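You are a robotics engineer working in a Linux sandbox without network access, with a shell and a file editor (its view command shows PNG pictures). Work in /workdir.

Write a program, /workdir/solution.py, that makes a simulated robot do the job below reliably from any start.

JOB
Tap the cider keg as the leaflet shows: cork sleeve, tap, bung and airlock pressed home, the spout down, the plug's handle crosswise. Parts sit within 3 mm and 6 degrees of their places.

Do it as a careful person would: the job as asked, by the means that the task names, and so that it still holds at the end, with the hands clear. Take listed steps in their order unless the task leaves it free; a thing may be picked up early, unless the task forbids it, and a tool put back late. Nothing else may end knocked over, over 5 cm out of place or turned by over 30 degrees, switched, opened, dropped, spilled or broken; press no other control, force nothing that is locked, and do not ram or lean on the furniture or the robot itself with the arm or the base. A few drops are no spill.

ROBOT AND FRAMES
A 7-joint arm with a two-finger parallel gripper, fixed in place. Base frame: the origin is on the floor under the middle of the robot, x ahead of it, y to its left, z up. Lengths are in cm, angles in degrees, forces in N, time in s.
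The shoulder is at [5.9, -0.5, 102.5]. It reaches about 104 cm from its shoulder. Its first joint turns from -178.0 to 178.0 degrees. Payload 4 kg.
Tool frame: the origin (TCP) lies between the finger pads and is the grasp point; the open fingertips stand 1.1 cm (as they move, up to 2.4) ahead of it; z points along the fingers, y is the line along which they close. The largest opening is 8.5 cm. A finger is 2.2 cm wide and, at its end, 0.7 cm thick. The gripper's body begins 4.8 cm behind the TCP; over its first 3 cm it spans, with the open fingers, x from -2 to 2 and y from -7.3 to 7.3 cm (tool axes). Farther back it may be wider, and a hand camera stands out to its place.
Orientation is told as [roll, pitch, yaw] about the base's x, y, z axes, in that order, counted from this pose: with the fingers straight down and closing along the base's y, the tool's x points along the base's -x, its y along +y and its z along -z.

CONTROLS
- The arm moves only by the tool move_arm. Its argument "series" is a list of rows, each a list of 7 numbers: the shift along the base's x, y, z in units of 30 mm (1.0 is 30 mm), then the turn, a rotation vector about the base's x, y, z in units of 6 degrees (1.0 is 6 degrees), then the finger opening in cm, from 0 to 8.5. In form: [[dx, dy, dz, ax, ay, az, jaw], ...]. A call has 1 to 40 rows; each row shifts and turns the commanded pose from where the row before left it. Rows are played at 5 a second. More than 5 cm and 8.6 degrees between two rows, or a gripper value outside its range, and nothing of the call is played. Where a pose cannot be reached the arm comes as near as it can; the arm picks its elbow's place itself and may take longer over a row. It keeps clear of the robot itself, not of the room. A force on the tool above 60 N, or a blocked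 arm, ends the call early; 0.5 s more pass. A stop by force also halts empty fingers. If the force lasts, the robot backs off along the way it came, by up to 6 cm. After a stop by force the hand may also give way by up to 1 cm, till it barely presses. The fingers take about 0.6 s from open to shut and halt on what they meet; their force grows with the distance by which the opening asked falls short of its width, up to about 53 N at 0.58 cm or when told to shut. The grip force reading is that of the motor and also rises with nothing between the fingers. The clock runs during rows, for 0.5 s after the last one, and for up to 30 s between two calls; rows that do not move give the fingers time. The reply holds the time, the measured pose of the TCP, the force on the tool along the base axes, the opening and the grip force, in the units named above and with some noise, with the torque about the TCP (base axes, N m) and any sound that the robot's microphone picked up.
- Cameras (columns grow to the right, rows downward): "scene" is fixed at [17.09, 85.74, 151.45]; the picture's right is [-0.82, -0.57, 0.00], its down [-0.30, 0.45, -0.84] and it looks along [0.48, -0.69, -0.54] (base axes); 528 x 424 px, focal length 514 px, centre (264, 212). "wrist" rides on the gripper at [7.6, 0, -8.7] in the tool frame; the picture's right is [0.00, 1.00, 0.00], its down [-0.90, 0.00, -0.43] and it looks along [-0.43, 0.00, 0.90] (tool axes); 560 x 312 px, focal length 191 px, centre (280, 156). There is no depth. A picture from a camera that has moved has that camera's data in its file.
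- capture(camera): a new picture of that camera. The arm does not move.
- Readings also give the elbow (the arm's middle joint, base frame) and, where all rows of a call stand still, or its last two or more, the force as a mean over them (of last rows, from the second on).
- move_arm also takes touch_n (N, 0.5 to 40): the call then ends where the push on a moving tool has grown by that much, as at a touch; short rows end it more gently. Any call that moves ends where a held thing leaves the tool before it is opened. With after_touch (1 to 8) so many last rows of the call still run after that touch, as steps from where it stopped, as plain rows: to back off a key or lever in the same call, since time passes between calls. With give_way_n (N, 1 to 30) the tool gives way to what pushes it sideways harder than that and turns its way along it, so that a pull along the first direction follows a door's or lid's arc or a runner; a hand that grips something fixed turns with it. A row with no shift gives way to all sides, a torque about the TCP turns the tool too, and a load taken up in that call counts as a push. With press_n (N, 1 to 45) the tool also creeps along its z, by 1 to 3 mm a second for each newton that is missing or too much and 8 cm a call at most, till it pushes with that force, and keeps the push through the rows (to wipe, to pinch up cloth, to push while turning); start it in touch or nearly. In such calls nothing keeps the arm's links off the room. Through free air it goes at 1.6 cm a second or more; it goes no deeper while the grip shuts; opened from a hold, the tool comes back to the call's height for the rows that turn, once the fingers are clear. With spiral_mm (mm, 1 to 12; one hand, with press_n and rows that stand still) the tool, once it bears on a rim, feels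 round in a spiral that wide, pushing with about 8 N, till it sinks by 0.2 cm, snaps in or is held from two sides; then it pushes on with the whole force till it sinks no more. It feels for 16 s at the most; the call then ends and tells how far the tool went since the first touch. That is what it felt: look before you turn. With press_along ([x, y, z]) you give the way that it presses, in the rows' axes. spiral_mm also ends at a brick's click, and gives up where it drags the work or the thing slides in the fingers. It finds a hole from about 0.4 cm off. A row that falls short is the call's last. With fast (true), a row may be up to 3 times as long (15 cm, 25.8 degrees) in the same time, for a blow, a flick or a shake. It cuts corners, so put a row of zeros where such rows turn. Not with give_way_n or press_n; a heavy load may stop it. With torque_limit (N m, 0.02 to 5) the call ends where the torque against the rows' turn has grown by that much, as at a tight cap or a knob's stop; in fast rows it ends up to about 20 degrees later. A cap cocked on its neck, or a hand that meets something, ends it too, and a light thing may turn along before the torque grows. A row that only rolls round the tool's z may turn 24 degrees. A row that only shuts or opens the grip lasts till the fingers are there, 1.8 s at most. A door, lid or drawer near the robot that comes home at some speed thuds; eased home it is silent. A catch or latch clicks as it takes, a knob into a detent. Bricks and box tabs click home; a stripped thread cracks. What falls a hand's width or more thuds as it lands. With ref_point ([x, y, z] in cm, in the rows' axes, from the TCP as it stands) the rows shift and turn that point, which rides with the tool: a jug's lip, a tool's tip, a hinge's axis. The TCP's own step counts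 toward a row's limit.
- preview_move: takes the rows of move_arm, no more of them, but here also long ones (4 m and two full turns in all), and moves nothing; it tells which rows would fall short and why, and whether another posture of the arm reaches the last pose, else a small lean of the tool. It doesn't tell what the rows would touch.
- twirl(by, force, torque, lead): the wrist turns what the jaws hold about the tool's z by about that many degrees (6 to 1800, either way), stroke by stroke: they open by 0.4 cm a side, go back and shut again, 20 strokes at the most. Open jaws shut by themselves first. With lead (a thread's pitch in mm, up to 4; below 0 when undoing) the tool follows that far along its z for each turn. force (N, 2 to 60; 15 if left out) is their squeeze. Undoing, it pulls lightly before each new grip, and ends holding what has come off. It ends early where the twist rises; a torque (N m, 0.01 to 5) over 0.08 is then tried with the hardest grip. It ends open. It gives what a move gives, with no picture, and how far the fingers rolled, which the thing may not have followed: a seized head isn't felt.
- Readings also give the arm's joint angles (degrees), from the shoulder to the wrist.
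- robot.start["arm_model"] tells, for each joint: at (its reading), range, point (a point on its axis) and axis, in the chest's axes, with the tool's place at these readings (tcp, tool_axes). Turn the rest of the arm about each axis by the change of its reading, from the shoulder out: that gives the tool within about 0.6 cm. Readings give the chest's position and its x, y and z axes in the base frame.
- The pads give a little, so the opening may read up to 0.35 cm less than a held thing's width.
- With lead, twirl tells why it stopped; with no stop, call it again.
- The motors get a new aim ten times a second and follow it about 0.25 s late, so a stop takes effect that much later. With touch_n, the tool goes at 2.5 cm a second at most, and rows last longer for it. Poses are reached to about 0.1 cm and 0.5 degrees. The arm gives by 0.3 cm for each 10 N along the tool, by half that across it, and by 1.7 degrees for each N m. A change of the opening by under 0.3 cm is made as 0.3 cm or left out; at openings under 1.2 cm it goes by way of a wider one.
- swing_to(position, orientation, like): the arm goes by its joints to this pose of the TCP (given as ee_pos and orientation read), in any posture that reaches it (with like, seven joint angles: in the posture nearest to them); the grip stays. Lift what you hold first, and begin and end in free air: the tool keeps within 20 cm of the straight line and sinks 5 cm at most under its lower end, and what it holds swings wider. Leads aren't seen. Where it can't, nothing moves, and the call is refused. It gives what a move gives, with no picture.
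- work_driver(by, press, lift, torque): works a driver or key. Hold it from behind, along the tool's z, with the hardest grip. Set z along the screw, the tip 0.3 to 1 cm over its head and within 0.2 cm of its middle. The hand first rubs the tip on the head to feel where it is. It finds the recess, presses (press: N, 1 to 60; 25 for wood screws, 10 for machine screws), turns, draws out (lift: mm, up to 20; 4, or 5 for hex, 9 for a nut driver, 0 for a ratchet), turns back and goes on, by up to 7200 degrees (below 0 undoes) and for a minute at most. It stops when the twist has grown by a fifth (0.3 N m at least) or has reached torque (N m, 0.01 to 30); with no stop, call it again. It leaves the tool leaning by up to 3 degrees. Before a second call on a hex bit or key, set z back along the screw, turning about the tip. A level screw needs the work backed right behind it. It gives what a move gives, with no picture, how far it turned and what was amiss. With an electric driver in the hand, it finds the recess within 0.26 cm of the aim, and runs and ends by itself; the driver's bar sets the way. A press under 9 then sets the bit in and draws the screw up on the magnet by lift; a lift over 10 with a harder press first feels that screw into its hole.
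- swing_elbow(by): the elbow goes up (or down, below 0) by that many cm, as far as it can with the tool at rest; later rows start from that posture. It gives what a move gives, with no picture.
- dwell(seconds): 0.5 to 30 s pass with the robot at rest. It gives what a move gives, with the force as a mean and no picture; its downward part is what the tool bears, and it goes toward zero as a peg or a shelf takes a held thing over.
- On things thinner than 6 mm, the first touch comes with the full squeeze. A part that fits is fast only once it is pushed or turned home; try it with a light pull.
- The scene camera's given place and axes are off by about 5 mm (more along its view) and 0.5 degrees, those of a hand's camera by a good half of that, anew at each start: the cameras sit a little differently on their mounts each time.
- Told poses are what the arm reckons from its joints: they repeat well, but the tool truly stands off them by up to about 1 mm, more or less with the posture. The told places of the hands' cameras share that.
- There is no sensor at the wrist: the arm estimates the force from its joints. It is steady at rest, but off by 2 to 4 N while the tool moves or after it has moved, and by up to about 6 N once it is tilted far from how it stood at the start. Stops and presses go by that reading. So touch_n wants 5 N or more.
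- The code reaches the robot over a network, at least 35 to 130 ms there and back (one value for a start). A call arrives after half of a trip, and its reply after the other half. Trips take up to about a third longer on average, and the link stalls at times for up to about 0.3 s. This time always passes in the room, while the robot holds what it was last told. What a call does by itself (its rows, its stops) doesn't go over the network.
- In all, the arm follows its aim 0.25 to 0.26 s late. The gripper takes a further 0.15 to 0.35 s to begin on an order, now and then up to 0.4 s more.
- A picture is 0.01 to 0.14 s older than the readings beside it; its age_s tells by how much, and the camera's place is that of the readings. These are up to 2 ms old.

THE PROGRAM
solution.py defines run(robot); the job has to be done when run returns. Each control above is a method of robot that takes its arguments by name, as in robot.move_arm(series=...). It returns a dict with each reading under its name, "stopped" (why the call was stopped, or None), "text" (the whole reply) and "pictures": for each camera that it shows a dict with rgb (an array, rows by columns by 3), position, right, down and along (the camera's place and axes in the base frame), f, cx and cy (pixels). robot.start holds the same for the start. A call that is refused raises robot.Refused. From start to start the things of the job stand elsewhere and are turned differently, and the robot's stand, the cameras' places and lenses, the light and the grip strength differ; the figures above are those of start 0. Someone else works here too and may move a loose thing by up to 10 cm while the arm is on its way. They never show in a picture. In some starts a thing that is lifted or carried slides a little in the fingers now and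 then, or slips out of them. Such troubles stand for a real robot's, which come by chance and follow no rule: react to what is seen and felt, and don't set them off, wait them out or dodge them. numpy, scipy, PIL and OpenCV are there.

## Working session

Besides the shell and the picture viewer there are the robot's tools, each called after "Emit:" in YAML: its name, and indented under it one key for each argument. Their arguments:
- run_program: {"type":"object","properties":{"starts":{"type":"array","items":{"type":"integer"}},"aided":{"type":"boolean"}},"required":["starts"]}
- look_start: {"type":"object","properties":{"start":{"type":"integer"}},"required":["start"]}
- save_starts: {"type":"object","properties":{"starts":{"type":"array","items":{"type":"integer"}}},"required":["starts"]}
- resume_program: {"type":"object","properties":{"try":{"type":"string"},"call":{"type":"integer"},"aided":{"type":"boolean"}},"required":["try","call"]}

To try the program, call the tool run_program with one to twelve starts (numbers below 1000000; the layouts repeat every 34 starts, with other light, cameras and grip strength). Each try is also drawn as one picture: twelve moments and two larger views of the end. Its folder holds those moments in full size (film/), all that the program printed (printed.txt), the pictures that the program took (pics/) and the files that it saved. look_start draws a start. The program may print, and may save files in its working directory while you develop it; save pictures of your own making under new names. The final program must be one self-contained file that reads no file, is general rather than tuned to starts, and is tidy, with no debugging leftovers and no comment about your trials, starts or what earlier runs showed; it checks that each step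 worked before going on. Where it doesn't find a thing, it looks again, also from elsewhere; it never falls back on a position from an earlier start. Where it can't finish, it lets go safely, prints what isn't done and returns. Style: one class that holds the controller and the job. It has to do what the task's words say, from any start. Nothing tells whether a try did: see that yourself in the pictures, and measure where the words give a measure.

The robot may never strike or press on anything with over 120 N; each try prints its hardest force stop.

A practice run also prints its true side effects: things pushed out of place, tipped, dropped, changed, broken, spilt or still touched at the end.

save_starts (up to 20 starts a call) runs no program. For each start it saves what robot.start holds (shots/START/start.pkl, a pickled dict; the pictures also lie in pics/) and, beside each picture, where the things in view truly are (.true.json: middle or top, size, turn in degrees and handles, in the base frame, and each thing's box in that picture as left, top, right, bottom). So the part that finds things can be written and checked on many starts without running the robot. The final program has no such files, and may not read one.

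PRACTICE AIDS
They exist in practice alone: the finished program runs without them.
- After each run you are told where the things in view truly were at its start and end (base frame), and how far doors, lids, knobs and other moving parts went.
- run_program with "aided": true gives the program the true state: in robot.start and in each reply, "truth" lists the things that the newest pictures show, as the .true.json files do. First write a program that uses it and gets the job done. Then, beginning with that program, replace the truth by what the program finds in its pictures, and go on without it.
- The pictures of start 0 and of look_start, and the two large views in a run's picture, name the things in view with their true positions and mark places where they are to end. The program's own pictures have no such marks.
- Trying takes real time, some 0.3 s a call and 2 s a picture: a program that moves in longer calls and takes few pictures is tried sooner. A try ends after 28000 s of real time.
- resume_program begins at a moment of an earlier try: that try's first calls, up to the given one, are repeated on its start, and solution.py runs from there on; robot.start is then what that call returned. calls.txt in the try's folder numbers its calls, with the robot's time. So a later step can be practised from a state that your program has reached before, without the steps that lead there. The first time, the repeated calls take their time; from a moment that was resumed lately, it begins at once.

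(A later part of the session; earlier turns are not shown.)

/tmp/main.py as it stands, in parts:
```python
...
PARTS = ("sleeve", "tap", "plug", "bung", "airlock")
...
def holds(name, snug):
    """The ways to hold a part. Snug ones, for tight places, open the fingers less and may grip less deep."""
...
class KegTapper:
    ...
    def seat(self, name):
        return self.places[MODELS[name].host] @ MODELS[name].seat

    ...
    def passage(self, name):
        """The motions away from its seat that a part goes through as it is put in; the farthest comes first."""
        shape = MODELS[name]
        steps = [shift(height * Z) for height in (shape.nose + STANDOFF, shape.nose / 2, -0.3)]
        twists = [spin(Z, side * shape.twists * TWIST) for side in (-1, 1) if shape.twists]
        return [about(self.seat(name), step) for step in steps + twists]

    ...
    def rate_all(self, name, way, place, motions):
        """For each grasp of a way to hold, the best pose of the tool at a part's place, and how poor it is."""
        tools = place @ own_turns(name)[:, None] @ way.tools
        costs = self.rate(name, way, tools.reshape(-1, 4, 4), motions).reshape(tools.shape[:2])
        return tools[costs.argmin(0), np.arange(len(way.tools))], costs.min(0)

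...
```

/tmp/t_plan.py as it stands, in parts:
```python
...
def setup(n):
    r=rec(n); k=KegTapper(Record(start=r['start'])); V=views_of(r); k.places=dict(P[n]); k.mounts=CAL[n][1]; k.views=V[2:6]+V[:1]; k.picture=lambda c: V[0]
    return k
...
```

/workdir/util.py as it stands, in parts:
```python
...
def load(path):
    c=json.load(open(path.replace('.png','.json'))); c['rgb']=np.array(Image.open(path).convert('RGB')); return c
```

```bash
cd /workdir && cat src/e_class.py | head -430
```

```text
class KegTapper:
    """The controller and the job. A step that fails raises RuntimeError, and is tried again after a new look."""

    def __init__(self, robot):
        self.robot = robot
        self.arm = arm_model(robot.start)
        self.stand = [obstacle(solid(lathe((6.5, 60), (6.5, 109), sides=12)), shift(self.arm.shoulder * (1, 1, 0))),
                      obstacle(solid(lathe((4, 60), (4, 200), sides=8)), shift((*MAST, 0)))]
        self.random = np.random.default_rng(0)
        self.mounts = {"scene": np.eye(4), "wrist": np.eye(4)}
        self.places = {}
        self.views = []
        self.part = None
        self.lost, self.snapped, self.shaken, self.seated = {}, set(), set(), []
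        self.held = self.in_hand = self.grasp = None
        self.jaw = robot.start["grip_width"]
        self.rest, self.strain = np.zeros(3), np.zeros(3)
        self.read(robot.start)

    # ------------------------------------------------------------ moving

    def read(self, reply):
        """Takes in a reply, notices a snap or a lost part, and gives why the call was stopped, if it was."""
        self.tool, self.joints = read_pose(reply), np.radians(reply["joint angles"])
        self.width = reply["grip_width"]
        self.force = np.array(reply.get("mean force") or reply["wrist_force"])
        if "snap" in str(reply.get("heard")):
            self.snapped.add(self.part)
        if "pop" in str(reply.get("heard")):
            self.shaken.update(self.seated)
        if self.held:
            self.places[self.held] = self.tool @ self.in_hand
        if self.held and (self.width < 0.5 or "left the tool" in str(reply["stopped"])):
            name, self.held = self.held, None
            if not self.in_hole(name):
                self.forget(name)
            raise RuntimeError(f"the {name} has slipped out of the fingers")
        return reply["stopped"]

    def move(self, goal, pace=1.0, **options):
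        """Moves the tool in a straight line, by at most so many cm a row; keeps count of how far it lags its aim."""
        way, turn = (goal - self.tool)[:3, 3], turn_between(self.tool, goal)
        count = int(min(max(norm(way) / pace, norm(turn) / (4 * DEG)), 39)) + 1
        row = [*(way / 3 / count).tolist(), *(turn / (6 * DEG) / count).tolist(), self.jaw]
        stopped = self.read(self.robot.move_arm(series=[row] * count, **options))
        self.strain = np.zeros(3) if stopped else self.strain + (goal - self.tool)[:3, 3]
        return stopped

    def go(self, goal, within=0.3):
        """Moves through what should be free air, and makes sure that the tool has arrived."""
        for _ in range(3):
            stopped = self.move(goal, touch_n=12)
            if stopped:
                raise RuntimeError(f"the hand has met something ({stopped})")
            miss = max(norm((goal - self.tool)[:3, 3]), 10 * norm(turn_between(self.tool, goal)))
            if miss < within:
                break
        if miss > 0.4:
            raise RuntimeError("the arm has fallen short")

    def touch(self, goal):
        """Moves slowly towards the goal till the tool meets something; pushes count from the force before it."""
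        self.rest, self.strain = self.force, np.zeros(3)
        self.move(goal, pace=0.25, touch_n=7)

    def push(self, axis, limit, distance):
        """Pushes along the axis, harder each step and giving way sideways, till the part snaps in, the force
        reaches the limit or the tool has gone that far."""
        start, snapped = self.tool[:3, 3], len(self.snapped)
        for _ in range(25):
            force = self.rest - self.force
            if len(self.snapped) > snapped or force @ axis > limit or (self.tool[:3, 3] - start) @ axis > distance:
                break
            wanted = min(max(force @ axis, 3) + 5, limit + 3) * axis
            if self.move(shift(give(self.tool, wanted - force)) @ self.tool, pace=0.3):
                break

    def ease(self):
        """Takes the push off, all but a trace, so that the tool stays where it is."""
        if norm(self.strain) > 0.3:
            self.move(shift(0.15 * unit(self.strain) - self.strain) @ self.tool, pace=0.5)

    def grip(self, jaw):
        """Opens or shuts the fingers, and waits till they stand still."""
        self.jaw, before = float(jaw), np.inf
        while abs(self.width - jaw) > 0.2 and abs(self.width - before) > 0.1:
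            before = self.width
            self.read(self.robot.move_arm(series=[[0, 0, 0, 0, 0, 0, self.jaw]] * 2))

    def obstacles(self, without=None):
        return self.stand + [obstacle(body, place) for name, place in self.places.items() if name != without
                             for body in MODELS[name].bulk]

    def moving_points(self):
        """Points all over the hand and what it holds, in the tool's frame."""
        load = [apply(self.in_hand, MODELS[self.held].skin)] if self.held else []
        return np.vstack([hand_points(self.width)] + load)

    def way_is_clear(self, way, obstacles):
        """Whether straight joint moves through these postures keep clear; nearer the ends they may come closer."""
        shares = np.linspace(0, 1, 7, endpoint=False)[:, None]
        joints = np.vstack([a + shares * (b - a) for a, b in zip(way, way[1:])] + [way[-1]])
        tools, pivots, _ = forward(self.arm, joints)
        gaps = clearance(tools, self.moving_points(), obstacles, 2.0)
        points = apply(tools, self.moving_points())
        needed = np.minimum(*(gaps[end] - 0.15 + 0.15 * norm(points - points[end]).min(1) for end in (0, -1)))
        forearm = np.vstack([pivots[:, 3] + share * (pivots[:, 5] - pivots[:, 3]) for share in np.linspace(0, 1, 5)])
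        return (gaps >= np.minimum(needed, 1.8)).all() and clearance(np.eye(4)[None], forearm, obstacles[1:], 8.0) > 7

    def way_to(self, goal):
        """A clear chain of postures to the goal, in which the TCP rises, goes straight across and sinks."""
        obstacles = self.obstacles(without=self.held)
        ends = forward(self.arm, np.array([self.joints, goal]))[0]
        count = 2 + int(np.abs(goal - self.joints).max() / (35 * DEG) + norm(ends[1, :3, 3] - ends[0, :3, 3]) / 25)
        shares = np.linspace(0, 1, count)[:, None]
        for attempt in range(48):
            even = self.joints + shares * (goal - self.joints)
            even += (attempt >= 24) * np.sin(np.pi * shares) * self.random.normal(0, 20 * DEG, 7)
            corners = ends[:, :3, 3] - (attempt >= 8) * self.random.uniform(0, 8, (2, 1)) * ends[:, :3, 2]
            corners += (attempt >= 16) * self.random.normal(0, 5, (2, 3)) * (1, 1, 0)
            corners[:, 2] = np.maximum(corners[:, 2], TABLE + 8 + 5.5 * (attempt % 8))
            stops = pose(forward(self.arm, even)[0][:, :3, :3], corners[0] + shares * (corners[1] - corners[0]))
            way = [self.joints]
            for joints in [*converge(self.arm, even, stops, turning=0.1), goal]:
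                if np.abs(joints - way[-1]).max() > 1 * DEG:
                    way.append(joints)
            if np.abs(np.diff(way, axis=0)).max(initial=0) < 70 * DEG and self.way_is_clear(way, obstacles):
                return way[1:]
        return None

    def reach(self, *tools):
        """Brings the tool through free air to the first pose, in a posture from which it can go on to the others.
        Gives whether there was a clear way."""
        (joints,), (costs,) = postures_along(self.arm, np.array(tools)[:, None])
        for _ in range(8):
            best = (costs + travel(self.joints, joints)).argmin()
            if np.isinf(costs[best]):
                break
            costs[np.abs(joints - joints[best]).max(1) < 25 * DEG] = np.inf
            way = self.way_to(converge(self.arm, joints[[best]], tools[0][None])[0])
            if way is not None and all(self.swing_step(posture) for posture in way):
                return True
        return False

    def swing(self, *tools):
        if not self.reach(*tools):
            raise RuntimeError("there is no clear way for the arm")

    def swing_step(self, joints):
        """Goes to a posture; gives whether the robot accepted it."""
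        tool = forward(self.arm, joints[None])[0][0]
        angles = Rotation.from_matrix(tool[:3, :3] @ FINGERS_DOWN).as_euler("xyz", degrees=True)
        try:
            stopped = self.read(self.robot.swing_to(position=tool[:3, 3].tolist(), orientation=angles.tolist(),
                                                    like=np.degrees(joints).tolist()))
        except self.robot.Refused:
            return False
        if stopped:
            raise RuntimeError(f"the arm was stopped on its way ({stopped})")
        return True

    # ------------------------------------------------------------ looking

    def picture(self, camera):
        return new_view(camera, self.robot.capture(camera=camera)["pictures"][camera], self.tool, self.width)

    def look_at(self, spot, side, distance=28.0):
        """Takes a picture of a spot with the hand's camera, from as near to this side of it as the arm can."""
        azimuth, elevation, farther, roll = grid(circle(12), np.arange(20, 90, 13) * DEG, (-4, 0, 7), circle(12)).T
        sides = slope(azimuth, elevation)
        tools = (shift(spot + (distance + farther)[:, None] * sides) @ facing(-sides, Z) @ spin(Z, roll)
                 @ spin(X, -12 * DEG) @ inverse(CAMERA))
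        joints, awkward = postures(self.arm, tools)
        costs = (awkward + travel(self.joints, joints)).min(1)
        costs += 6 * norm(sides - unit(side)) + 0.08 * np.abs(farther) + 4 * (1 + tools[:, 2, 2])
        points, obstacles = self.moving_points(), self.obstacles(without=self.held)
        free = (tool for tool in tools[np.argsort(costs)[:np.isfinite(costs).sum()]]
                if clearance(tool[None], points, obstacles, 4.0) > 2.5)
        if any(self.reach(tool) for tool in islice(free, 0, 20, 5)):
            return self.picture("wrist")
        raise RuntimeError("the camera cannot be brought there")

    def eye(self, view):
        return view.told @ self.mounts[view.camera]

    def sights(self, views, name, spot=None):
        """The views, each with its camera's pose and the pixels in which the named thing could be told at the spot."""
        sights = []
        for view in views:
            eye = self.eye(view)
            covering = [(body, view.tool) for body in view.hand]
            for other, place in self.places.items():
                for body in MODELS[other].solids if other != name else ():
                    if other != "board" or spot is not None and may_hide(body, place, eye[:3, 3], spot):
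                        covering.append((body, place))
            sights.append((view, eye, (~silhouette(view, eye, covering)).astype(np.float32)))
        return sights

    def refine(self, name, place, views, slack, reaches):
        """Fits a thing to the pictures' edges from this pose on; gives the pose and how well it shows there (0 to 1)."""
        places, _, support = fit_edges(views, {**self.places, name: place}, self.mounts, {name: slack}, reaches)
        middle = apply(places[name], [MODELS[name].middle])
        colour = colour_match(MODELS[name], places[name][None], middle, self.sights(views, name, middle[0]))
        return places[name], (support[name] + colour.item()) / 2

    def search_fixture(self, name, views, area):
        """The pose and the sureness of the keg, the board or the leaflet, whose middle lies over the area."""
        shape = MODELS[name]
        sights = self.sights(views, name)
        offsets = grid(*[np.linspace(-0.45, 0.45, 15) * shape.radius] * 2, (0,))
        guesses = []
        for peak in colour_peaks(shape.solids[0].colour, shape.radius, area + shape.middle[2] * Z, sights, 20):
            away = bearing(peak - self.arm.shoulder)
            turns = spin(Z, circle(24) if name == "board" else away + np.linspace(-80, 80, 17) * DEG)
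            scores = colour_match(shape, turns, peak + offsets, sights)
            for k in np.argsort(-scores.max(1))[:5]:
                guesses.append((scores[k].max(), shift(peak + offsets[scores[k].argmax()]) @ turns[k] @ shift(-shape.middle)))
        guesses.sort(key=lambda guess: -guess[0])
        fits = [self.refine(name, place, views, freedom((3, 3, 0), (0, 0, 15)), (10, 7, 5, 3, 2)) for _, place in guesses[:8]]
        return max(fits, key=lambda fit: fit[1], default=(None, 0))

    def search_part(self, name, views, area):
        """The pose and the sureness of a loose part, however it lies, whose middle is over the area."""
        shape, (turns, tilts) = MODELS[name], lying_turns(name)
        lowest = apply(turns, shape.corners - shape.middle)[..., 2].min(1)
        offsets = grid(*[np.linspace(-0.85, 0.85, 13) * min(shape.radius, 4)] * 2, np.arange(1, 4.6, 0.7))
        guesses = []
        for peak in colour_peaks(shape.solids[-1].colour, 3.5, np.vstack([area + 2 * Z, area + 3.8 * Z]),
                                 self.sights(views, name), 8):
            middles = offsets + (*peak[:2], TABLE)
            on_board = (np.abs(apply(inverse(self.places["board"]), middles)[:, :2]) < (9, 11)).all(1)
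            gaps = lowest[:, None] + offsets[:, 2]
            scores = colour_match(shape, turns, middles, self.sights(views, name, peak))
            scores[(gaps < -0.45) | (gaps > 0.45 + 3.4 * on_board)] = -1
            for tilt in np.unique(tilts):
                for k in np.argsort(-scores.max(1) * (tilts == tilt))[:2]:
                    guesses.append((scores[k].max(), shift(middles[scores[k].argmax()]) @ turns[k] @ shift(-shape.middle)))
        guesses.sort(key=lambda guess: -guess[0])
        fits = [self.refine(name, place, views, freedom(0.5, 15), (6, 4, 3, 2)) for _, place in guesses[:20]]
        place, _ = max(fits, key=lambda fit: fit[1], default=(None, 0))
        return self.refine(name, place, views, freedom(0.5, 15), (3, 2, 1.5, 1.5)) if fits else (None, 0)

    def middle(self, name):
        return apply(self.places[name], MODELS[name].middle)

    def bare_table(self, views):
        """A mask over the places of AREA: where the views agree on bare table."""
        green = counted = 0
        for view, eye, valid in self.sights(views, None):
            pixels = project(view, apply(inverse(eye), AREA))
            seen = sample(valid, pixels)
            green, counted = green + seen * sample(cv2.blur(view.colours["table"], (3, 3)), pixels), counted + seen
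        bare = cv2.medianBlur((green > 0.5 * counted + 0.1).astype(np.uint8), 5)
        _, patches, sizes, _ = cv2.connectedComponentsWithStats(bare)
        return (patches == 1 + sizes[1:, cv2.CC_STAT_AREA].argmax()).astype(np.uint8)

    def table_top(self, views):
        """The places of AREA that belong to the table."""
        mask = self.bare_table(views)
        return AREA[cv2.fillConvexPoly(mask, cv2.convexHull(cv2.findNonZero(mask)), 1) > 0]

    def find_fixtures(self):
        """Finds the keg, the board and the leaflet roughly, in the scene's picture and if need be from above."""
        views = [self.picture("scene")]
        distance = norm(AREA[::2, ::2, :2] - self.arm.shoulder[:2])
        area = AREA[::2, ::2][(distance > 28) & (distance < 110)]
        for direction in np.array((30, -10, 60, -50, 0)) * DEG:
            for name in FIXTURES:
                if name not in self.places:
                    place, sureness = self.search_fixture(name, views, area)
                    self.places.update({name: place} if sureness > 0.33 else {})
            if "keg" in self.places and "board" in self.places:
                return
            spot = self.arm.shoulder * (1, 1, 0) + 55 * heading(direction) + TABLE * Z
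            views = views[1:] + [self.look_at(spot, slope(direction + np.pi, 70 * DEG), 50), self.picture("scene")]
        raise RuntimeError("the keg and the board are not to be seen")

    def survey(self):
        """Looks over the table from several sides: finds the fixtures, the cameras' mounts and the loose parts."""
        self.grip(WIDE_OPEN)
        self.find_fixtures()
        board, keg = self.places["board"], self.places["keg"]
        back = bearing(self.arm.shoulder - board[:3, 3])
        views = [self.look_at(apply(board, (0, 4, 2)), slope(back - 60 * DEG, 60 * DEG)),
                 self.look_at(apply(board, (6, 0, 2)), slope(back + np.pi, 70 * DEG)),
                 self.look_at(apply(board, (0, -6, 2)), slope(back + 60 * DEG, 60 * DEG)),
                 self.look_at(apply(keg, (-8, 0, 12)), slope(bearing(-keg[:3, 0]) - 20 * DEG, 45 * DEG), 24)]
        self.views = views + [self.picture("scene")]
        for name, reach in (("board", 14), ("keg", 0 if self.seated else 5)):
            area = AREA[norm(AREA - self.places[name][:3, 3]) < reach]
            place, sureness = self.search_fixture(name, views, area) if reach else (None, 0)
            self.places.update({name: place} if sureness > 0.45 else {})
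        self.calibrate()
        area = self.table_top(self.views)
        for name in ("tap", "sleeve", "bung", "airlock", "plug"):
            if name not in self.seated and not self.in_hole(name):
                self.places.pop(name, None)
                place, sureness = self.search_part(name, self.views, area)
                self.places.update({name: place} if sureness > SURE else {})

    def calibrate(self):
        """Fits the fixtures and the two cameras' mounts to the survey's pictures."""
        flat = freedom((1, 1, 0), (0, 0, 3))
        near = {"keg": flat, "board": flat, "wrist": freedom(0.3, 0.3)}
        far = {"scene": freedom((0.5, 0.5, 1), 0.5), **({"leaflet": 2 * flat} if "leaflet" in self.places else {})}
        before, fixtures = self.places["keg"], {name: self.places[name] for name in FIXTURES if name in self.places}
        for views, slack, reaches in ((self.views[:-1], near, (4, 3, 2, 2, 1.5)),
                                      (self.views, {**far, "keg": flat / 999, "board": flat / 999}, (10, 7, 5, 3)),
                                      (self.views, {**near, **far}, (3, 2, 2, 1.5))):
            fixtures, self.mounts, _ = fit_edges(views, fixtures, self.mounts, slack, reaches)
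        self.places.update(fixtures)
        self.places.update({name: fixtures["keg"] @ inverse(before) @ self.places[name] for name in self.seated})

    def forget(self, name):
        self.lost[name] = self.middle(name)
        del self.places[name]

    def find(self, name):
        """Finds a loose part anew: near where it was last, then all round the keg and the board."""
        spots = [self.lost.get(name, self.middle("board")), *apply(self.places["keg"], [(-16, 0, 0), (0, 12, 0), (0, -12, 0), (16, 0, 0)]),
                 *apply(self.places["board"], [(14, 0, 0), (0, 16, 0), (-10, 0, 0)])]
        area, views = self.table_top(self.views), []
        self.grip(WIDE_OPEN)
        for spot in spots:
            for _ in range(3):
                side = bearing(spot - self.places["keg"][:3, 3]) + self.random.uniform(-1.5, 1.5)
                views.append(self.look_at((*spot[:2], TABLE + 2), slope(side, 55 * DEG), 22))
                place, sureness = self.search_part(name, views[-3:] + [self.picture("scene")], area)
                if sureness < 0.4:
                    break
                before, spot = spot, apply(place, MODELS[name].middle)
                if sureness > SURE and len(views) > 1 and norm((spot - before)[:2]) < 3:
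                    self.places[name] = place
                    return
        raise RuntimeError(f"the {name} is not to be seen")

    def look_in_hand(self, view):
        """Fits the held part anew, which may have slid or swivelled between the pads."""
        name, fits = self.held, []
        centre = shift(apply(self.in_hand, MODELS[name].middle))
        guesses = grid((0, -0.7, 0.7), (0, -0.7, 0.7), np.array((0, -20, 20, -40, 40)) * DEG)
        for x, z, angle in guesses:
            guess = shift((x, 0, z)) @ centre @ spin(Y, angle) @ inverse(centre) @ self.in_hand
            slack = freedom((0.3, 0.15, 0.3), (1, 6, 1), guess[:3, :3].T)
            places, _, support = fit_edges([view], {**self.places, name: self.tool @ guess}, self.mounts, {name: slack},
                                           (7, 5, 3, 2, 1.5, 1.5))
            fits.append((support[name], places[name]))
            if fits[0][0] > 0.6:
                break
        self.places[name] = max(fits, key=lambda fit: fit[0])[1]
        self.in_hand = inverse(self.tool) @ self.places[name]

    def look_at_host(self, view):
        """Corrects the place of the held part's host by the picture that shows them both."""
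        slack = {MODELS[self.held].host: freedom(0.06, 0.1)}
        self.places = fit_edges([view], self.places, self.mounts, slack, (4, 3, 2, 1.5))[0]

    # ------------------------------------------------------------ planning

    def seat(self, name):
        return self.places[MODELS[name].host] @ MODELS[name].seat

    def height(self, name):
        """How far a part stands out of its seat."""
        return apply(inverse(self.seat(name)), self.places[name][:3, 3])[2]

    def in_hole(self, name):
        if name not in self.places or MODELS[name].host not in ("keg", *self.seated):
            return False
        offset = apply(inverse(self.seat(name)), self.places[name][:3, 3])
        return norm(offset[:2]) < 0.8 and -1.5 < offset[2] < MODELS[name].nose - 0.6

    def passage(self, name):
        """The motions away from its seat that a part goes through as it is put in; the farthest comes first."""
        shape = MODELS[name]
        steps = [shift(height * Z) for height in (shape.nose + STANDOFF, shape.nose / 2, -0.3)]
        twists = [spin(Z, side * shape.twists * TWIST) for side in (-1, 1) if shape.twists]
        return [about(self.seat(name), step) for step in steps + twists]

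    def rate(self, name, way, tools, motions):
        """How poor each pose of the tool is for taking or leaving a part (inf: impossible). The empty hand comes
        and goes along its z axis; with the part it goes through the motions."""
        backs = [tools @ shift(-back * Z) for back in (HOVER, 2, 0)]
        carried = [motion @ tools for motion in motions]
        joints, awkward = postures_along(self.arm, [tools, backs[0], *carried[:1], *carried[3:]])
        costs = (awkward + 0.5 * travel(self.joints, joints)).min(1) + 1.5 * (1 + tools[:, 2, 2])
        gaps, obstacles = np.full(len(tools), ROOMY), self.obstacles(without=name)
        for legs, jaw in ((backs[::-1], way.opening), ([tools] + carried, way.width)):
            for poses in legs:
                alive = np.isfinite(costs) & (gaps > TIGHT)
                gaps[alive] = np.minimum(gaps[alive], clearance(poses[alive], hand_points(jaw), obstacles, ROOMY))
        return np.where(gaps > TIGHT, costs + 4 * (1 - gaps / ROOMY), np.inf)

    def rate_all(self, name, way, place, motions):
        """For each grasp of a way to hold, the best pose of the tool at a part's place, and how poor it is."""
        tools = place @ own_turns(name)[:, None] @ way.tools
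        costs = self.rate(name, way, tools.reshape(-1, 4, 4), motions).reshape(tools.shape[:2])
        return tools[costs.argmin(0), np.arange(len(way.tools))], costs.min(0)

    def plan(self, name, goal, motions):
        """The best grasp with which a part can be taken where it is and left at the goal, or None."""
        best, way_out = Record(cost=np.inf), self.passage(name)[:2] if self.in_hole(name) else []
        for way in holds(name, False) + holds(name, True):
            if way.costs.min() + 3 < best.cost:
                tools, costs = self.rate_all(name, way, self.places[name], way_out)
                some = np.isfinite(costs)
                if some.any():
                    fewer = Record(tools=way.tools[some], width=way.width, opening=way.opening)
                    costs = (costs + way.costs)[some] + self.rate_all(name, fewer, goal, motions)[1]
                    if costs.min() < best.cost:
                        best = Record(cost=costs.min(), tool=tools[some][costs.argmin()], width=way.width,
                                      opening=way.opening)
        return best if np.isfinite(best.cost) else None

    def resting_places(self, name):
        """Poses at which a part could be laid down on bare table, clear of all else; the better ones first."""
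        shape = MODELS[name]
        room = cv2.distanceTransform(self.bare_table(self.views + [self.picture("scene")]), cv2.DIST_L2, 5) * AREA_PITCH
        for other in self.places.keys() - {name}:
            for corner in apply(self.places[other], MODELS[other].skin[::20]):
                room = np.minimum(room, norm(AREA[..., :2] - corner[:2]))
        costs = (np.maximum(0, 14 - room) + 0.25 * np.abs(norm(AREA[..., :2] - self.arm.shoulder[:2]) - 52)
                 + 0.05 * norm(AREA - self.middle(name)) + 99 * (room < 5))
        for _ in range(3):
            spot = AREA.reshape(-1, 3)[costs.argmin()]
            costs[norm(AREA - spot) < 6] += 99
            for (tilt, roll), yaw in product(shape.rests, np.array((0, 70, -70, 180)) * DEG):
                turn = spin(Z, bearing(self.arm.shoulder - spot) + yaw) @ spin(Y, tilt * DEG) @ spin(Z, roll * DEG)
```

```bash
cd /workdir && cat src/e_class.py | tail -n +431; cat dbg.py; cat /tmp/brief.py
```

```text
                under = apply(turn, shape.middle) * (1, 1, 0) + apply(turn, shape.corners)[:, 2].min() * Z
                yield shift(spot - under) @ turn

    # ------------------------------------------------------------ handling

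    def pick(self, name, grasp):
        """Takes a part and lifts it; gives False if it turns out to be elsewhere than it was thought to be."""
        thought, lift = self.places[name], shift(-HOVER * Z)
        self.grip(WIDE_OPEN)
        self.swing(grasp.tool @ lift @ shift(-2 * Z), grasp.tool)
        place, sureness = self.refine(name, thought, [self.picture("wrist")], freedom(0.25, 4), (7, 5, 3, 2, 1.5, 1.5))
        if self.in_hole(name):
            place = thought
        elif sureness < SURE or norm(apply(place, MODELS[name].middle) - self.middle(name)) > 0.6:
            return False
        self.places[name] = place
        tool = shift(apply(place @ inverse(thought), grasp.tool[:3, 3]) - grasp.tool[:3, 3]) @ grasp.tool
        self.grip(grasp.opening)
        self.go(tool @ shift(-2 * Z))
        self.go(tool, within=0.15)
        self.grip(0)
        if not -0.45 < self.width - grasp.width < 0.3:
            self.grip(grasp.opening)
            self.go(tool @ lift)
            return False
        self.held, self.in_hand, self.grasp = name, inverse(grasp.tool) @ thought, grasp
        if self.in_hole(name):
            self.draw_out()
        else:
            self.go(tool @ lift)
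        self.look_in_hand(self.picture("wrist"))
        return True

    def draw_out(self):
        """Pulls the held part straight out of its hole."""
        name = self.held
        out = self.seat(name)[:3, 2]
        self.rest, self.strain = self.force, np.zeros(3)
        self.push(out, 30, MODELS[name].nose - self.height(name))
        self.ease()
        self.snapped.discard(name)
        self.go(shift(STANDOFF * out) @ self.tool)

    def bring(self, place, motions):
        """Brings the held part near a place, short of it by the first motion. Gives the turn about its axis that
        it is to have there, or None if the hand could not leave it at that place."""
        way = Record(tools=inverse(self.in_hand)[None], width=self.grasp.width, opening=self.grasp.opening)
        (tool,), (cost,) = self.rate_all(self.held, way, place, motions)
        if np.isinf(cost) or not self.reach(*(motion @ tool for motion in motions), tool @ shift(-HOVER * Z)):
            return None
        return inverse(place) @ tool @ self.in_hand

    def let_go(self):
        self.held = None
        self.grip(self.grasp.opening)
        self.go(self.tool @ shift(-HOVER * Z))

    def lay_down(self, places):
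        """Lays the held part down at the first of these places at which the hand can leave it."""
        for place in places:
            turn = self.bring(place, LOWERING)
            if turn is not None:
                self.look_in_hand(self.picture("wrist"))
                tool = place @ turn @ inverse(self.in_hand)
                self.go(shift(2 * Z) @ tool)
                self.touch(shift(-0.15 * Z) @ tool)
                self.ease()
                self.let_go()
                return
        raise RuntimeError(f"there is no place to lay the {self.held} down")

    def fetch(self, name):
        """Takes a part so that it can be put in; one that lies badly for that is first laid down elsewhere."""
        for _ in range(8):
            if name not in self.places:
                self.find(name)
            grasp = self.plan(name, self.seat(name), self.passage(name))
            rests = [] if grasp else list(self.resting_places(name))
            while not grasp and rests:
                grasp = self.plan(name, rests[0], LOWERING)
                rests = rests if grasp else rests[1:]
            if not grasp:
                raise RuntimeError(f"the hand cannot get at the {name}")
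            if not self.pick(name, grasp):
                self.forget(name)
            elif rests:
                self.lay_down(rests)
            else:
                return
        raise RuntimeError(f"the {name} could not be taken")

    # ------------------------------------------------------------ fitting

    def enter(self, name):
        """Starts the held part into its hole; where it meets the rim, it is tried a little to each side."""
        shape, inward = MODELS[name], -self.seat(name)[:3, 2]
        turn = self.bring(self.seat(name), self.passage(name))
        if turn is None:
            raise RuntimeError(f"the {name} cannot be put in as it is held")

        def tool_at(offset):
            return self.seat(name) @ shift(offset) @ spin(Z, -shape.twists * TWIST) @ turn @ inverse(self.in_hand)

        for aside in [np.zeros(3), *(0.22 * heading(circle(6)[[0, 3, 1, 4, 2, 5]])), *(0.45 * heading(circle(9)))]:
            self.go(tool_at((shape.nose + STANDOFF) * Z))
            view = self.picture("wrist")
            self.look_in_hand(view)
            self.look_at_host(view)
            self.go(tool_at(aside + (shape.nose + 0.5) * Z), within=0.15)
            self.touch(tool_at(aside - 0.1 * Z))
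            self.push(inward, SLIDING_PUSH, self.height(name) - shape.nose + 0.8)
            if self.in_hole(name):
                return
            self.ease()
        self.go(shift(-STANDOFF * inward) @ self.tool)
        raise RuntimeError(f"the {name} does not go into its hole")

    def twist_in(self, name):
        """A stopper that drops in loosely is drawn back, turned a little and tried again, till it bites."""
        seat = self.seat(name)
        for left in range(2 * MODELS[name].twists, -1, -1):
            self.push(-seat[:3, 2], SLIDING_PUSH, self.height(name) - 0.3)
            if self.height(name) > 0.35 or name in self.snapped or not left:
                return
            self.ease()
            axis = pose(seat[:3, :3], self.places[name][:3, 3])
            self.move(about(axis, shift(1.1 * Z)) @ self.tool, pace=0.5)
            self.move(about(axis, spin(Z, TWIST)) @ self.tool)
            self.touch(about(axis, shift(-1.1 * Z)) @ self.tool)

    def put_in(self, name):
        """Fetches a part, puts it into its hole and pushes it as hard as the grip allows."""
        if not self.held and not (name in self.snapped and self.in_hole(name)):
            self.fetch(name)
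        if self.held:
            self.enter(name)
            if MODELS[name].twists:
                self.twist_in(name)
            if name not in self.snapped:
                self.push(-self.seat(name)[:3, 2], HELD_PUSH, max(self.height(name), 0.15) + 0.25)
            self.ease()
            self.let_go()

    def press(self, name):
        """Presses a part home with the fingertips, which bear more than the grip does."""
        way, seat = pushes(name), self.seat(name)
        out = seat[:3, 2]
        tools, costs = self.rate_all(name, way, pose(seat[:3, :3], self.places[name][:3, 3]), [shift(2.5 * out)])
        if np.isinf(costs).all():
            raise RuntimeError(f"the fingertips cannot get at the {name}")
        tool = tools[(costs + way.costs).argmin()]
        self.grip(way.opening)
        self.swing(shift(2.5 * out) @ tool, tool)
        self.go(shift(0.7 * out) @ tool, within=0.15)
        self.touch(shift(-0.5 * out) @ tool)
        self.push(-out, FIRM_PUSH, max(self.height(name), 0) + 0.6)
        self.ease()
        self.go(shift(2.5 * out) @ self.tool)

    def sits_right(self, name):
        """Looks at a part in its hole from two sides, and measures it against its seat."""
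        shape, seat = MODELS[name], self.seat(name)
        spot, front = apply(seat, shape.middle), bearing(-self.places["keg"][:3, 0])
        self.grip(WIDE_OPEN)
        views = [self.look_at(spot, slope(front + side * DEG, 35 * DEG), 17) for side in (-60, 60)]
        slack = {name: freedom((0.1, 0.1, 0.6), (2, 2, 8 if shape.rolls else 0)), "wrist": freedom(0.05, 0.1),
                 shape.host: freedom(0, 0)}
        fits = [fit_edges(views, {**self.places, name: seat @ shift(out * Z)}, self.mounts, slack, (5, 3, 2, 1.5, 1.5))
                for out in (0, 0.5, 1)]
        places, _, support = max(fits, key=lambda fit: fit[2][name])
        self.places[name] = places[name]
        offset, angle = norm((places[name] - seat)[:3, 3]), norm(turn_between(seat, places[name]))
        return support[name] > 0.35 and offset < (0.3 if name in self.snapped else 0.2) and angle < 6 * DEG

    def drive_home(self, name):
        """Presses a part that is in its hole till it has snapped and is seen to sit right; gives whether it does."""
        for left in (2, 1, 0):
            if self.sits_right(name) and (name in self.snapped or not MODELS[name].snaps):
                return True
            if left:
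                self.press(name)
        return False

    # ------------------------------------------------------------ the job

    def back_off(self):
        """Takes the hand, with what it holds, a little away from whatever it has met."""
        self.ease()
        if self.held and self.in_hole(self.held) and self.held not in self.snapped:
            self.draw_out()
        elif self.held and self.in_hole(self.held):
            self.let_go()
        else:
            ways = [self.tool @ shift(-3 * Z), shift(3 * Z) @ self.tool, self.tool]
            gaps = clearance(np.array(ways), self.moving_points(), self.obstacles(without=self.held), 2.0)
            self.move(ways[gaps.argmax()], touch_n=12)

    def start_afresh(self):
        """Frees the hand and looks over the table again."""
        self.back_off()
        if self.held:
            self.lay_down(self.resting_places(self.held))
        self.survey()

    def attempt(self, step, *arguments):
        """Does a step. After a failure it starts afresh, unless only the part has got lost, and tries again."""
        trouble = None
        for tries in range(8):
            try:
                if trouble and (self.part in self.places or tries % 3 == 0):
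                    self.start_afresh()
                return step(*arguments)
            except RuntimeError as error:
                trouble = error
        raise trouble

    def fit(self, name):
        self.part = name
        for _ in range(3):
            self.attempt(self.put_in, name)
            if self.attempt(self.drive_home, name):
                self.seated.append(name)
                return
            self.snapped.discard(name)
        raise RuntimeError(f"the {name} does not sit right")

    def confirm(self, name):
        """Makes sure that a part has stayed home while the later ones were put in."""
        self.part = name
        if name in self.shaken:
            self.attempt(self.press, name)
        if not self.attempt(self.drive_home, name):
            self.seated.remove(name)
            raise RuntimeError(f"the {name} has not stayed home")

    def withdraw(self):
        """Lets go of what is still held, on the table if it can, and takes the hand clear."""
        with suppress(RuntimeError):
            if self.held:
                self.attempt(self.start_afresh)
        with suppress(RuntimeError):
            if self.held:
                self.move(shift((TABLE - self.tool[2, 3]) * Z) @ self.tool, touch_n=7)
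                self.let_go()
            self.swing(read_pose(self.robot.start))

    def run(self):
        try:
            self.attempt(self.survey)
            for name in PARTS:
                self.fit(name)
            for name in PARTS[:-1]:
                self.confirm(name)
        except RuntimeError as trouble:
            print(f"Not done: {', '.join(name for name in PARTS if name not in self.seated)}: {trouble}.")
        else:
            print("The keg is tapped.")
        self.withdraw()


def run(robot):
    KegTapper(robot).run()


import pickle, time, functools, traceback
np.set_printoptions(precision=2, suppress=True, linewidth=220)
LOG = open("log.txt", "w"); RECORD = []; STATE = Record(depth=0, call=0, t=0, truth={})
TRUE = {'tap plug':'plug','cork sleeve':'sleeve','wooden tap':'tap','wooden bung':'bung','white airlock':'airlock','fittings board':'board','leaflet':'leaflet'}
def log(*a): print("  " * STATE.depth + " ".join(str(x) for x in a), file=LOG, flush=True)
def short(x):
    if isinstance(x, np.ndarray) and x.shape == (4, 4): return f"<{x[:3,3]} z{x[:3,2]} y{x[:3,1]}>"
    if isinstance(x, np.ndarray): return str(x) if x.size < 8 else "arr"
    if isinstance(x, (float, np.floating)): return "%.2f" % x
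    if isinstance(x, tuple): return "(" + ", ".join(short(v) for v in x) + ")"
    if isinstance(x, Record): return "view" if hasattr(x, "tones") else "{" + " ".join(f"{k}={short(v)}" for k, v in vars(x).items()) + "}"
    if isinstance(x, list): return f"[{len(x)}]"
    return str(x)[:60]
def trace(name, args=True):
    f = getattr(KegTapper, name)
    @functools.wraps(f)
    def g(self, *a, **k):
        log(f"> {name}", *([short(x) for x in a] if args else a[:1] if a and isinstance(a[0], str) else []), f"@{STATE.call} t{STATE.t:.0f}"); STATE.depth += 1; t0 = time.process_time()
        try: r = f(self, *a, **k)
        except RuntimeError as e: log("RAISE", e); raise
        finally: STATE.depth -= 1
        if r is not None: log(f"< {name}", short(r), "cpu %.1f" % (time.process_time() - t0))
        return r
    setattr(KegTapper, name, g)
for n in ("survey", "find", "fetch", "pick", "bring", "lay_down", "let_go", "insert", "inspect", "push", "ease", "press", "fit", "recover", "give_up", "plan", "search_part", "search_fixture", "settle", "aim"):
    if hasattr(KegTapper, n): trace(n, args=n == "pick")
_read = KegTapper.read
def read(self, reply):
    STATE.t = reply["time_s"]
    try: return _read(self, reply)
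    finally:
        extra = ""
        name = self.held
        if name and MODELS[name].host in self.places:
            e = apply(inverse(self.seat(name)), self.places[name][:3, 3])
            if norm(e) < 6: extra = f"rel {e} F {-self.force @ self.seat(name)[:3,:3]}"
        if not getattr(STATE, "swing", 0) or reply["stopped"] or reply.get("heard"):
            log(f"#{STATE.call}", self.tool[:3, 3], f"w{self.width:.2f}", extra or f"f {self.force}", str(reply["stopped"] or "")[:50], reply.get("heard") or "", "PICS" if reply.get("pictures") else "")
KegTapper.read = read
_step = KegTapper.swing_step
def step(self, j):
    STATE.swing = 1
    try: r = _step(self, j)
    finally: STATE.swing = 0
    if not r: log("REFUSED swing", np.degrees(j))
    return r
KegTapper.swing_step = step
def picture(self, camera):
    reply = self.robot.capture(camera=camera)
    for t in reply.get("truth") or []: STATE.truth[TRUE[t["name"]]] = t
    RECORD.append(dict(call=STATE.call, camera=camera, picture=dict(reply["pictures"][camera]), tool=self.tool, width=self.width, truth=reply.get("truth"), joints=self.joints,
                       places=dict(self.places), mounts=dict(self.mounts), held=self.held, in_hand=self.in_hand, seated=list(self.seated)))
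    log(f"#{STATE.call} picture {camera} no {len(RECORD) - 1}")
    return new_view(camera, reply["pictures"][camera], self.tool, self.width)
KegTapper.picture = picture
_lih = KegTapper.look_in_hand
def lih(self, view):
    before = self.in_hand; r = _lih(self, view); d = self.in_hand @ inverse(before); m = MODELS[self.held].middle
    t = STATE.truth.get(self.held)
    log("in hand", self.held, "shift", apply(self.in_hand, m) - apply(before, m), "turn", np.degrees(turn_between(before, self.in_hand)), short(r), "err", t and self.middle(self.held) - t["centre"])
    return r
KegTapper.look_in_hand = lih
class Counted:
    def __init__(self, robot): self.r = robot; self.start = robot.start; self.Refused = robot.Refused
    def __getattr__(self, n):
        def f(**k):
            STATE.call += 1
            try: return getattr(self.r, n)(**k)
            except self.Refused as e: log("refusal:", str(e)[:200]); raise
        return f
def run(robot):
    k = KegTapper(Counted(robot))
    try: k.run()
    except Exception: traceback.print_exc(limit=-4); log(traceback.format_exc())
    pickle.dump(dict(start={a: b for a, b in robot.start.items() if a != "pictures"}, shots=RECORD, places=k.places), open("all.pkl", "wb"))
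import sys,re,glob
# condensed view of logs: per step the first and last force line, plus events
for f in sorted(glob.glob('/workdir/runs/'+sys.argv[1]+'/log.txt')):
    print('=====',f.split('/')[-2]); L=open(f).read().split('\n'); pushmax=None
    for i,l in enumerate(L):
        t=l.strip(); nx=L[i+1].strip() if i+1<len(L) else ''
        if t.startswith('> fit'): print(t[2:])
        elif t.startswith('< plan'): m=re.search(r'cost=(\S+).*z(\[.*?\]) y.*width=(\S+)',t); print('   plan',*m.groups())
        elif t.startswith(('RAISE','refusal','> find','> lay_down','> press','< pick False','Traceback','> give_up','> settle')): print('  ',t[:150])
        elif t.startswith('< aim') : print('  ',t[2:].split('cpu')[0],end='')
        elif t.startswith('in hand') and (re.search(r'turn \[(.*?)\]',t) and max(abs(float(x)) for x in re.search(r'turn \[(.*?)\]',t).group(1).split())>4 or max(abs(float(x)) for x in re.search(r'shift \[(.*?)\]',t).group(1).split())>.35): print('  ',t)
        elif t.startswith('< inspect'): print('    ',t[2:].split('cpu')[0])
        elif t.startswith('#') and (nx.startswith(('> push','> ease')) or re.search(r'snap|thud|click|crack|left the',t)): print('    ',re.sub(r'\[[^\]]*\] w','w',t,count=1)[:130])
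        elif t.startswith('< search_part') and float(re.search(r', (\S+)\) cpu',t).group(1))<.62: print('  ',L[i-1].strip()[2:],t[13:45],t.split(',')[-1])
```

```bash
cd /workdir && cat /tmp/t_plan.py; cat /tmp/t_why.py; cat /tmp/lib.py; cat /tmp/show.py; ls runs | tail -30
```

```text
from lib import *
from multiprocessing import Pool
CAL=pickle.load(open('/tmp/cal.pkl','rb')); P=pickle.load(open('/tmp/parts.pkl','rb'))
def setup(n):
    r=rec(n); k=KegTapper(Record(start=r['start'])); V=views_of(r); k.places=dict(P[n]); k.mounts=CAL[n][1]; k.views=V[2:6]+V[:1]; k.picture=lambda c: V[0]
    return k
def one(n):
    if P[n] is None: return f"{n} no data"
    k=setup(n); out=[]; t0=time.time()
    for name in PARTS:
        if name not in k.places: out.append(name+" MISSING"); k.places[name]=k.seat(name); k.seated.append(name); continue
        g=k.plan(name,k.seat(name),k.passage(name)); tag=''
        if not g:
            tag='RELOC '
            for i,rest in enumerate(k.resting_places(name)):
                g=k.plan(name,rest,LOWERING)
                if g:
                    k.places[name]=rest; g2=k.plan(name,k.seat(name),k.passage(name)); tag+=f'{i} then {g2 and round(g2.cost,1)} '; break
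        out.append(f"{name[:3]} {tag}"+(f"{g.cost:.1f} w{g.width:.1f}{"s" if g.opening-g.width<.8 else ""} l{np.degrees(np.arccos(-g.tool[2,2])):.0f}" if g else 'NONE!!!'))
        k.places[name]=k.seat(name); k.seated.append(name)
    return f"{n%34:2d} {time.time()-t0:.0f}s "+' | '.join(out)
if __name__=='__main__':
    with Pool(2) as p:
        for o in p.imap(one,[int(a)+34 for a in sys.argv[1:]] or range(34,68)): print(o,flush=True)
from t_plan import *
def why(k,name,way,place,motions):
    tools=(place@own_turns(name)[:,None]@way.tools).reshape(-1,4,4)
    backs=[tools@shift(-b*Z) for b in (HOVER,2,0)]; carried=[m@tools for m in motions]
    ik=np.isfinite(postures_along(k.arm,[tools,backs[0],*carried[:1],*carried[3:]])[1]).any(1)
    gaps=np.full(len(tools),ROOMY); ob=k.obstacles(without=name)
    for legs,jaw in ((backs,way.opening),([tools]+carried,way.width)):
        for p in legs: gaps=np.minimum(gaps,clearance(p,hand_points(jaw),ob,ROOMY))
    n=len(way.tools); return ik.reshape(-1,n),gaps.reshape(-1,n)
for a in sys.argv[1:]:
    n,name=a.split(':'); k=setup(int(n)+34)
    for p in PARTS[:PARTS.index(name)]: k.places[p]=k.seat(p); k.seated.append(p)
    print('==',a)
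    for way in holds(name,False)+holds(name,True):
        ik,g=why(k,name,way,k.places[name],[]); ik2,g2=why(k,name,way,k.seat(name),k.passage(name))
        A=np.where(ik,g,-9).max(0); B=np.where(ik2,g2,-9).max(0)
        print(f' w{way.width:.2f} n{len(way.tools)} pick: ik {ik.any(0).sum()} clear {(g>TIGHT).any(0).sum()} both {(A>TIGHT).sum()} best {A.max():.2f} | seat: ik {ik2.any(0).sum()} clear {(g2>TIGHT).any(0).sum()} both {(B>TIGHT).sum()} best {B.max():.2f} | joint {np.minimum(A,B).max():.2f}')
import glob,pickle,json,time,sys
src=''.join(open(f).read() for f in sorted(glob.glob('/workdir/src/[a-y]_*.py')))
open('/tmp/main.py','w').write(src)
sys.path.insert(0,'/tmp')
from main import *
np.set_printoptions(precision=2,suppress=True,linewidth=200)
def start(n): return pickle.load(open(f'/workdir/shots/{n}/start.pkl','rb'))
def toolpose(o): return pose(Rotation.from_euler('xyz',o['orientation'],degrees=True).as_matrix()@FINGERS_DOWN,o['ee_pos'])
def flat(T): return np.r_[T[:3,3],np.degrees(np.arctan2(T[1,0],T[0,0]))]
def drawfit(view,rgb,places,mounts,k=2,names=None):
    im=cv2.resize(rgb,None,fx=k,fy=k,interpolation=cv2.INTER_CUBIC)
    for name in names or places:
        f=edge_errors(view,view.told@mounts[view.camera],name,places,1.5)
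        if f:
            for p,o,w in zip(f.pixels,f.offset,f.weight): cv2.circle(im,tuple(np.round((p+.5)*k-.5).astype(int)),1,(0,255,255) if abs(o)<.9 and w>.3 else (255,0,255),-1)
    return im
def sheet(ims,out,cols):
    ims=list(ims)
    while len(ims)%cols: ims.append(ims[0]*0)
    cv2.imwrite(out,np.vstack([np.hstack(ims[j:j+cols]) for j in range(0,len(ims),cols)])[...,::-1])
def rec(n):
    f=sorted(glob.glob(f'/workdir/runs/*_start{n}/rec.pkl'))[-1]
    r=pickle.load(open(f,'rb')); return r
def area_of(k):
    area=grid(np.arange(10,110,1.5),np.arange(-100,100,1.5),[0]); d=norm(area[:,:2]-[6,0]); return area[(d>28)&(d<110)]
NAMES={'tap plug':'plug','cork sleeve':'sleeve','wooden tap':'tap','wooden bung':'bung','white airlock':'airlock','fittings board':'board','leaflet':'leaflet'}
def views_of(r): return [new_view(s['camera'],s['picture'],s['tool'],s['width']) for s in r['shots']]
def truth_of(r):
    out={}
    for s in r['shots']:
        for t in s['truth'] or []: out[NAMES[t['name']]]=t
    return out
def mt(T): return np.r_[T[:3,3],np.degrees(Rotation.from_matrix(T[:3,:3]).as_rotvec())]
from lib import *
# usage: show.py run name idx... : crops around the named thing, raw on top, with fit below
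A=pickle.load(open(f'/workdir/runs/{sys.argv[1]}/all.pkl','rb')); name=sys.argv[2]; top=[];bot=[]
for j in map(int,sys.argv[3:]):
    s=A['shots'][j]; nx=A['shots'][j+1] if j+1<len(A['shots']) else dict(places=A['places'],held=None)
    v=new_view(s['camera'],s['picture'],s['tool'],s['width']); pl=dict(s['places'])
    if s['held'] and nx['held']==s['held']: pl[s['held']]=s['tool']@nx['in_hand']
    eye=v.told@s['mounts'][v.camera]; c=apply(inverse(eye)@pl[name],MODELS[name].middle); p=project(v,c)
    r=max(18,int((MODELS[name].radius+1.5)*v.f/c[2])); k=300/(2*r)
    M=np.array([[k,0,150-k*p[0]],[0,k,150-k*p[1]]]); im=cv2.warpAffine(s['picture']['rgb'],M,(300,300),flags=cv2.INTER_CUBIC); top.append(im.copy())
    for n in pl:
        f=edge_errors(v,eye,n,pl,1.5)
        if f:
            for q,o,w in zip(f.pixels,f.offset,f.weight): cv2.circle(im,tuple(np.round(M@np.r_[q,1]).astype(int)),1,(0,255,255) if abs(o)<.9 and w>.3 else (255,0,255),-1)
    cv2.putText(im,str(j),(4,14),0,.5,(255,255,0)); bot.append(im)
sheet(top+bot,'/tmp/o.png',len(top))
011_start54
011_start55
011_start56
011_start57
012_start58
012_start59
012_start60
012_start61
012_start62
012_start63
012_start64
012_start65
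012_start66
012_start67
013_start0
014_start0
014_start35
014_start36
014_start38
015_start0
016_start0
017_start0
018_start0
019_start0
020_start0
021_start0
022_start0
023_start0
024_start0
025_start0
```

```bash
cd /tmp && cat > t_cnt.py <<'EOF'
from t_plan import *
k=setup(34+7)
for name in PARTS:
    t0=time.time(); W=holds(name,False)+holds(name,True); t1=time.time()
    a=[k.rate_all(name,w,k.places[name],[]) for w in W]; t2=time.time()
    b=[k.rate_all(name,w,k.seat(name),k.passage(name)) for w in W]; t3=time.time()
    print(name,[(round(w.width,1),len(w.tools),int(np.isfinite(x[1]).sum()),int(np.isfinite(y[1]).sum())) for w,x,y in zip(W,a,b)],'%.1f %.1f %.1f'%(t1-t0,t2-t1,t3-t2))
    k.places[name]=k.seat(name); k.seated.append(name)
EOF
OMP_NUM_THREADS=1 python t_cnt.py; python - <<'EOF'
import pickle,numpy as np
P=pickle.load(open('/tmp/parts.pkl','rb'))
for n in range(34,68):
    p=P[n]
    if p is None: continue
    print(n%34,'keg %.0f %.0f'%tuple(p['keg'][:2,3]),' '.join('%s %.0f@%.1f'%(k[:3],np.degrees(np.arccos(p[k][2,2])),p[k][2,3]-74) for k in ('sleeve','tap','plug','bung','airlock') if k in p))
EOF
```

```text
sleeve [(3.2, 302, 95, 6), (3.8, 6, 4, 0), (3.2, 446, 271, 10), (3.8, 12, 12, 0)] 0.4 2.1 2.6
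tap [(2.6, 568, 97, 4), (2.8, 376, 0, 133), (2.5, 1691, 288, 0), (2.6, 1100, 399, 12), (2.8, 792, 0, 251), (2.5, 3000, 418, 0)] 6.5 0.9 1.4
plug [(4.0, 608, 0, 88), (1.1, 298, 38, 0), (5.1, 72, 0, 0), (4.0, 892, 0, 84), (1.1, 450, 78, 4), (5.1, 144, 0, 0)] 1.4 0.5 1.2
bung [(4.0, 304, 91, 24), (3.4, 6, 0, 0), (4.0, 438, 105, 38), (3.4, 12, 0, 0)] 0.3 2.4 3.1
airlock [(3.3, 299, 98, 163), (7.4, 6, 2, 0), (3.3, 524, 295, 276), (7.4, 12, 12, 0)] 0.5 1.6 5.5
0 keg 70 -2 sle 90@2.4 tap 90@4.6 plu 1@2.5 bun 1@1.5 air 89@1.6
1 keg 50 13 sle 89@2.5 tap 90@4.6 plu 95@1.0 bun 2@1.6 air 89@1.6
2 keg 49 23 sle 89@2.5 tap 90@4.7 plu 3@2.5 bun 3@1.7 air 92@1.8
3 keg 54 8 sle 90@2.5 tap 90@4.7 plu 1@2.6 bun 1@1.6 air 89@1.6
4 keg 59 18 sle 90@2.4 tap 90@4.6 plu 1@2.5 bun 1@1.5 air 89@1.6
5 keg 49 28 sle 89@2.5 tap 90@4.7 plu 1@2.5 bun 90@1.9 air 88@1.6
6 keg 65 26 sle 87@2.5 tap 90@4.6 plu 2@2.5 bun 3@1.5 air 91@1.8
7 keg 49 13 sle 88@2.5 tap 90@4.7 plu 63@1.5 bun 1@1.6 air 92@1.9
8 keg 49 8 sle 90@2.5 tap 90@4.6 plu 0@2.6 bun 1@1.6 air 89@1.6
9 keg 59 8 sle 90@2.5 tap 90@4.6 plu 0@2.5 bun 0@1.6 air 88@1.5
10 keg 72 5 sle 89@2.5 tap 90@4.6 plu 1@2.5 bun 0@1.6 air 90@1.7
11 keg 49 13 sle 90@2.4 tap 90@4.6 plu 1@2.5 bun 2@1.5 air 88@1.5
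12 keg 49 23 sle 89@2.5 tap 90@4.6 plu 1@2.5 bun 1@1.6 air 89@1.6
13 keg 50 18 sle 90@2.4 tap 90@4.6 plu 1@2.4 bun 1@1.5 air 89@1.6
14 keg 72 19 sle 89@2.4 tap 90@4.6 plu 1@2.5 bun 2@1.6 air 89@1.6
15 keg 64 -27 sle 90@2.5 tap 90@4.6 plu 3@2.4 bun 1@1.5 air 89@1.6
16 keg 54 28 sle 90@2.5 tap 90@4.6 plu 1@2.5 bun 1@1.6 air 88@1.6
17 keg 54 13 sle 89@2.5 tap 91@4.7 plu 2@2.4 bun 2@1.6
18 keg 69 -12 sle 90@2.5 tap 90@4.6 plu 0@2.5 bun 1@1.6 air 88@1.6
20 keg 49 23 sle 90@2.4 tap 90@4.6 plu 1@2.5 bun 2@1.6 air 88@1.5
21 keg 49 18 sle 89@2.4 tap 90@4.6 plu 0@2.5 bun 0@1.6 air 87@1.5
22 keg 50 8 sle 89@2.5 tap 90@4.6 plu 1@2.5 bun 1@1.4 air 91@1.6
23 keg 49 8 sle 90@2.4 tap 90@4.6 plu 0@2.5 bun 91@2.0 air 89@1.6
24 keg 64 -7 sle 90@2.4 tap 90@4.6 plu 0@2.5 bun 2@1.5 air 89@1.6
25 keg 58 41 sle 88@2.4 tap 90@4.6 plu 1@2.5 bun 1@1.6 air 89@1.6
26 keg 54 18 sle 89@2.5 tap 90@4.6 plu 1@2.5 bun 2@1.5 air 89@1.6
27 keg 72 5 sle 90@2.5 tap 90@4.6 plu 1@2.6 bun 2@1.5 air 89@1.6
28 keg 51 -19 sle 89@2.4 tap 90@4.6 plu 1@2.5 bun 71@1.8 air 89@1.5
29 keg 72 5 sle 88@2.5 tap 90@4.6 plu 1@2.5 bun 2@1.5 air 89@1.7
30 keg 50 18 sle 89@2.4 tap 90@4.6 plu 1@2.5 bun 1@1.6 air 89@1.6
31 keg 49 18 sle 90@2.4 tap 90@4.6 plu 1@2.4 bun 1@1.6 air 88@1.5
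32 keg 54 13 sle 89@2.5 tap 90@4.6 plu 3@3.4 bun 5@1.6 air 91@1.7
33 keg 49 18 sle 90@2.5 tap 90@4.7 plu 0@2.5 bun 2@1.6 air 87@1.5
```

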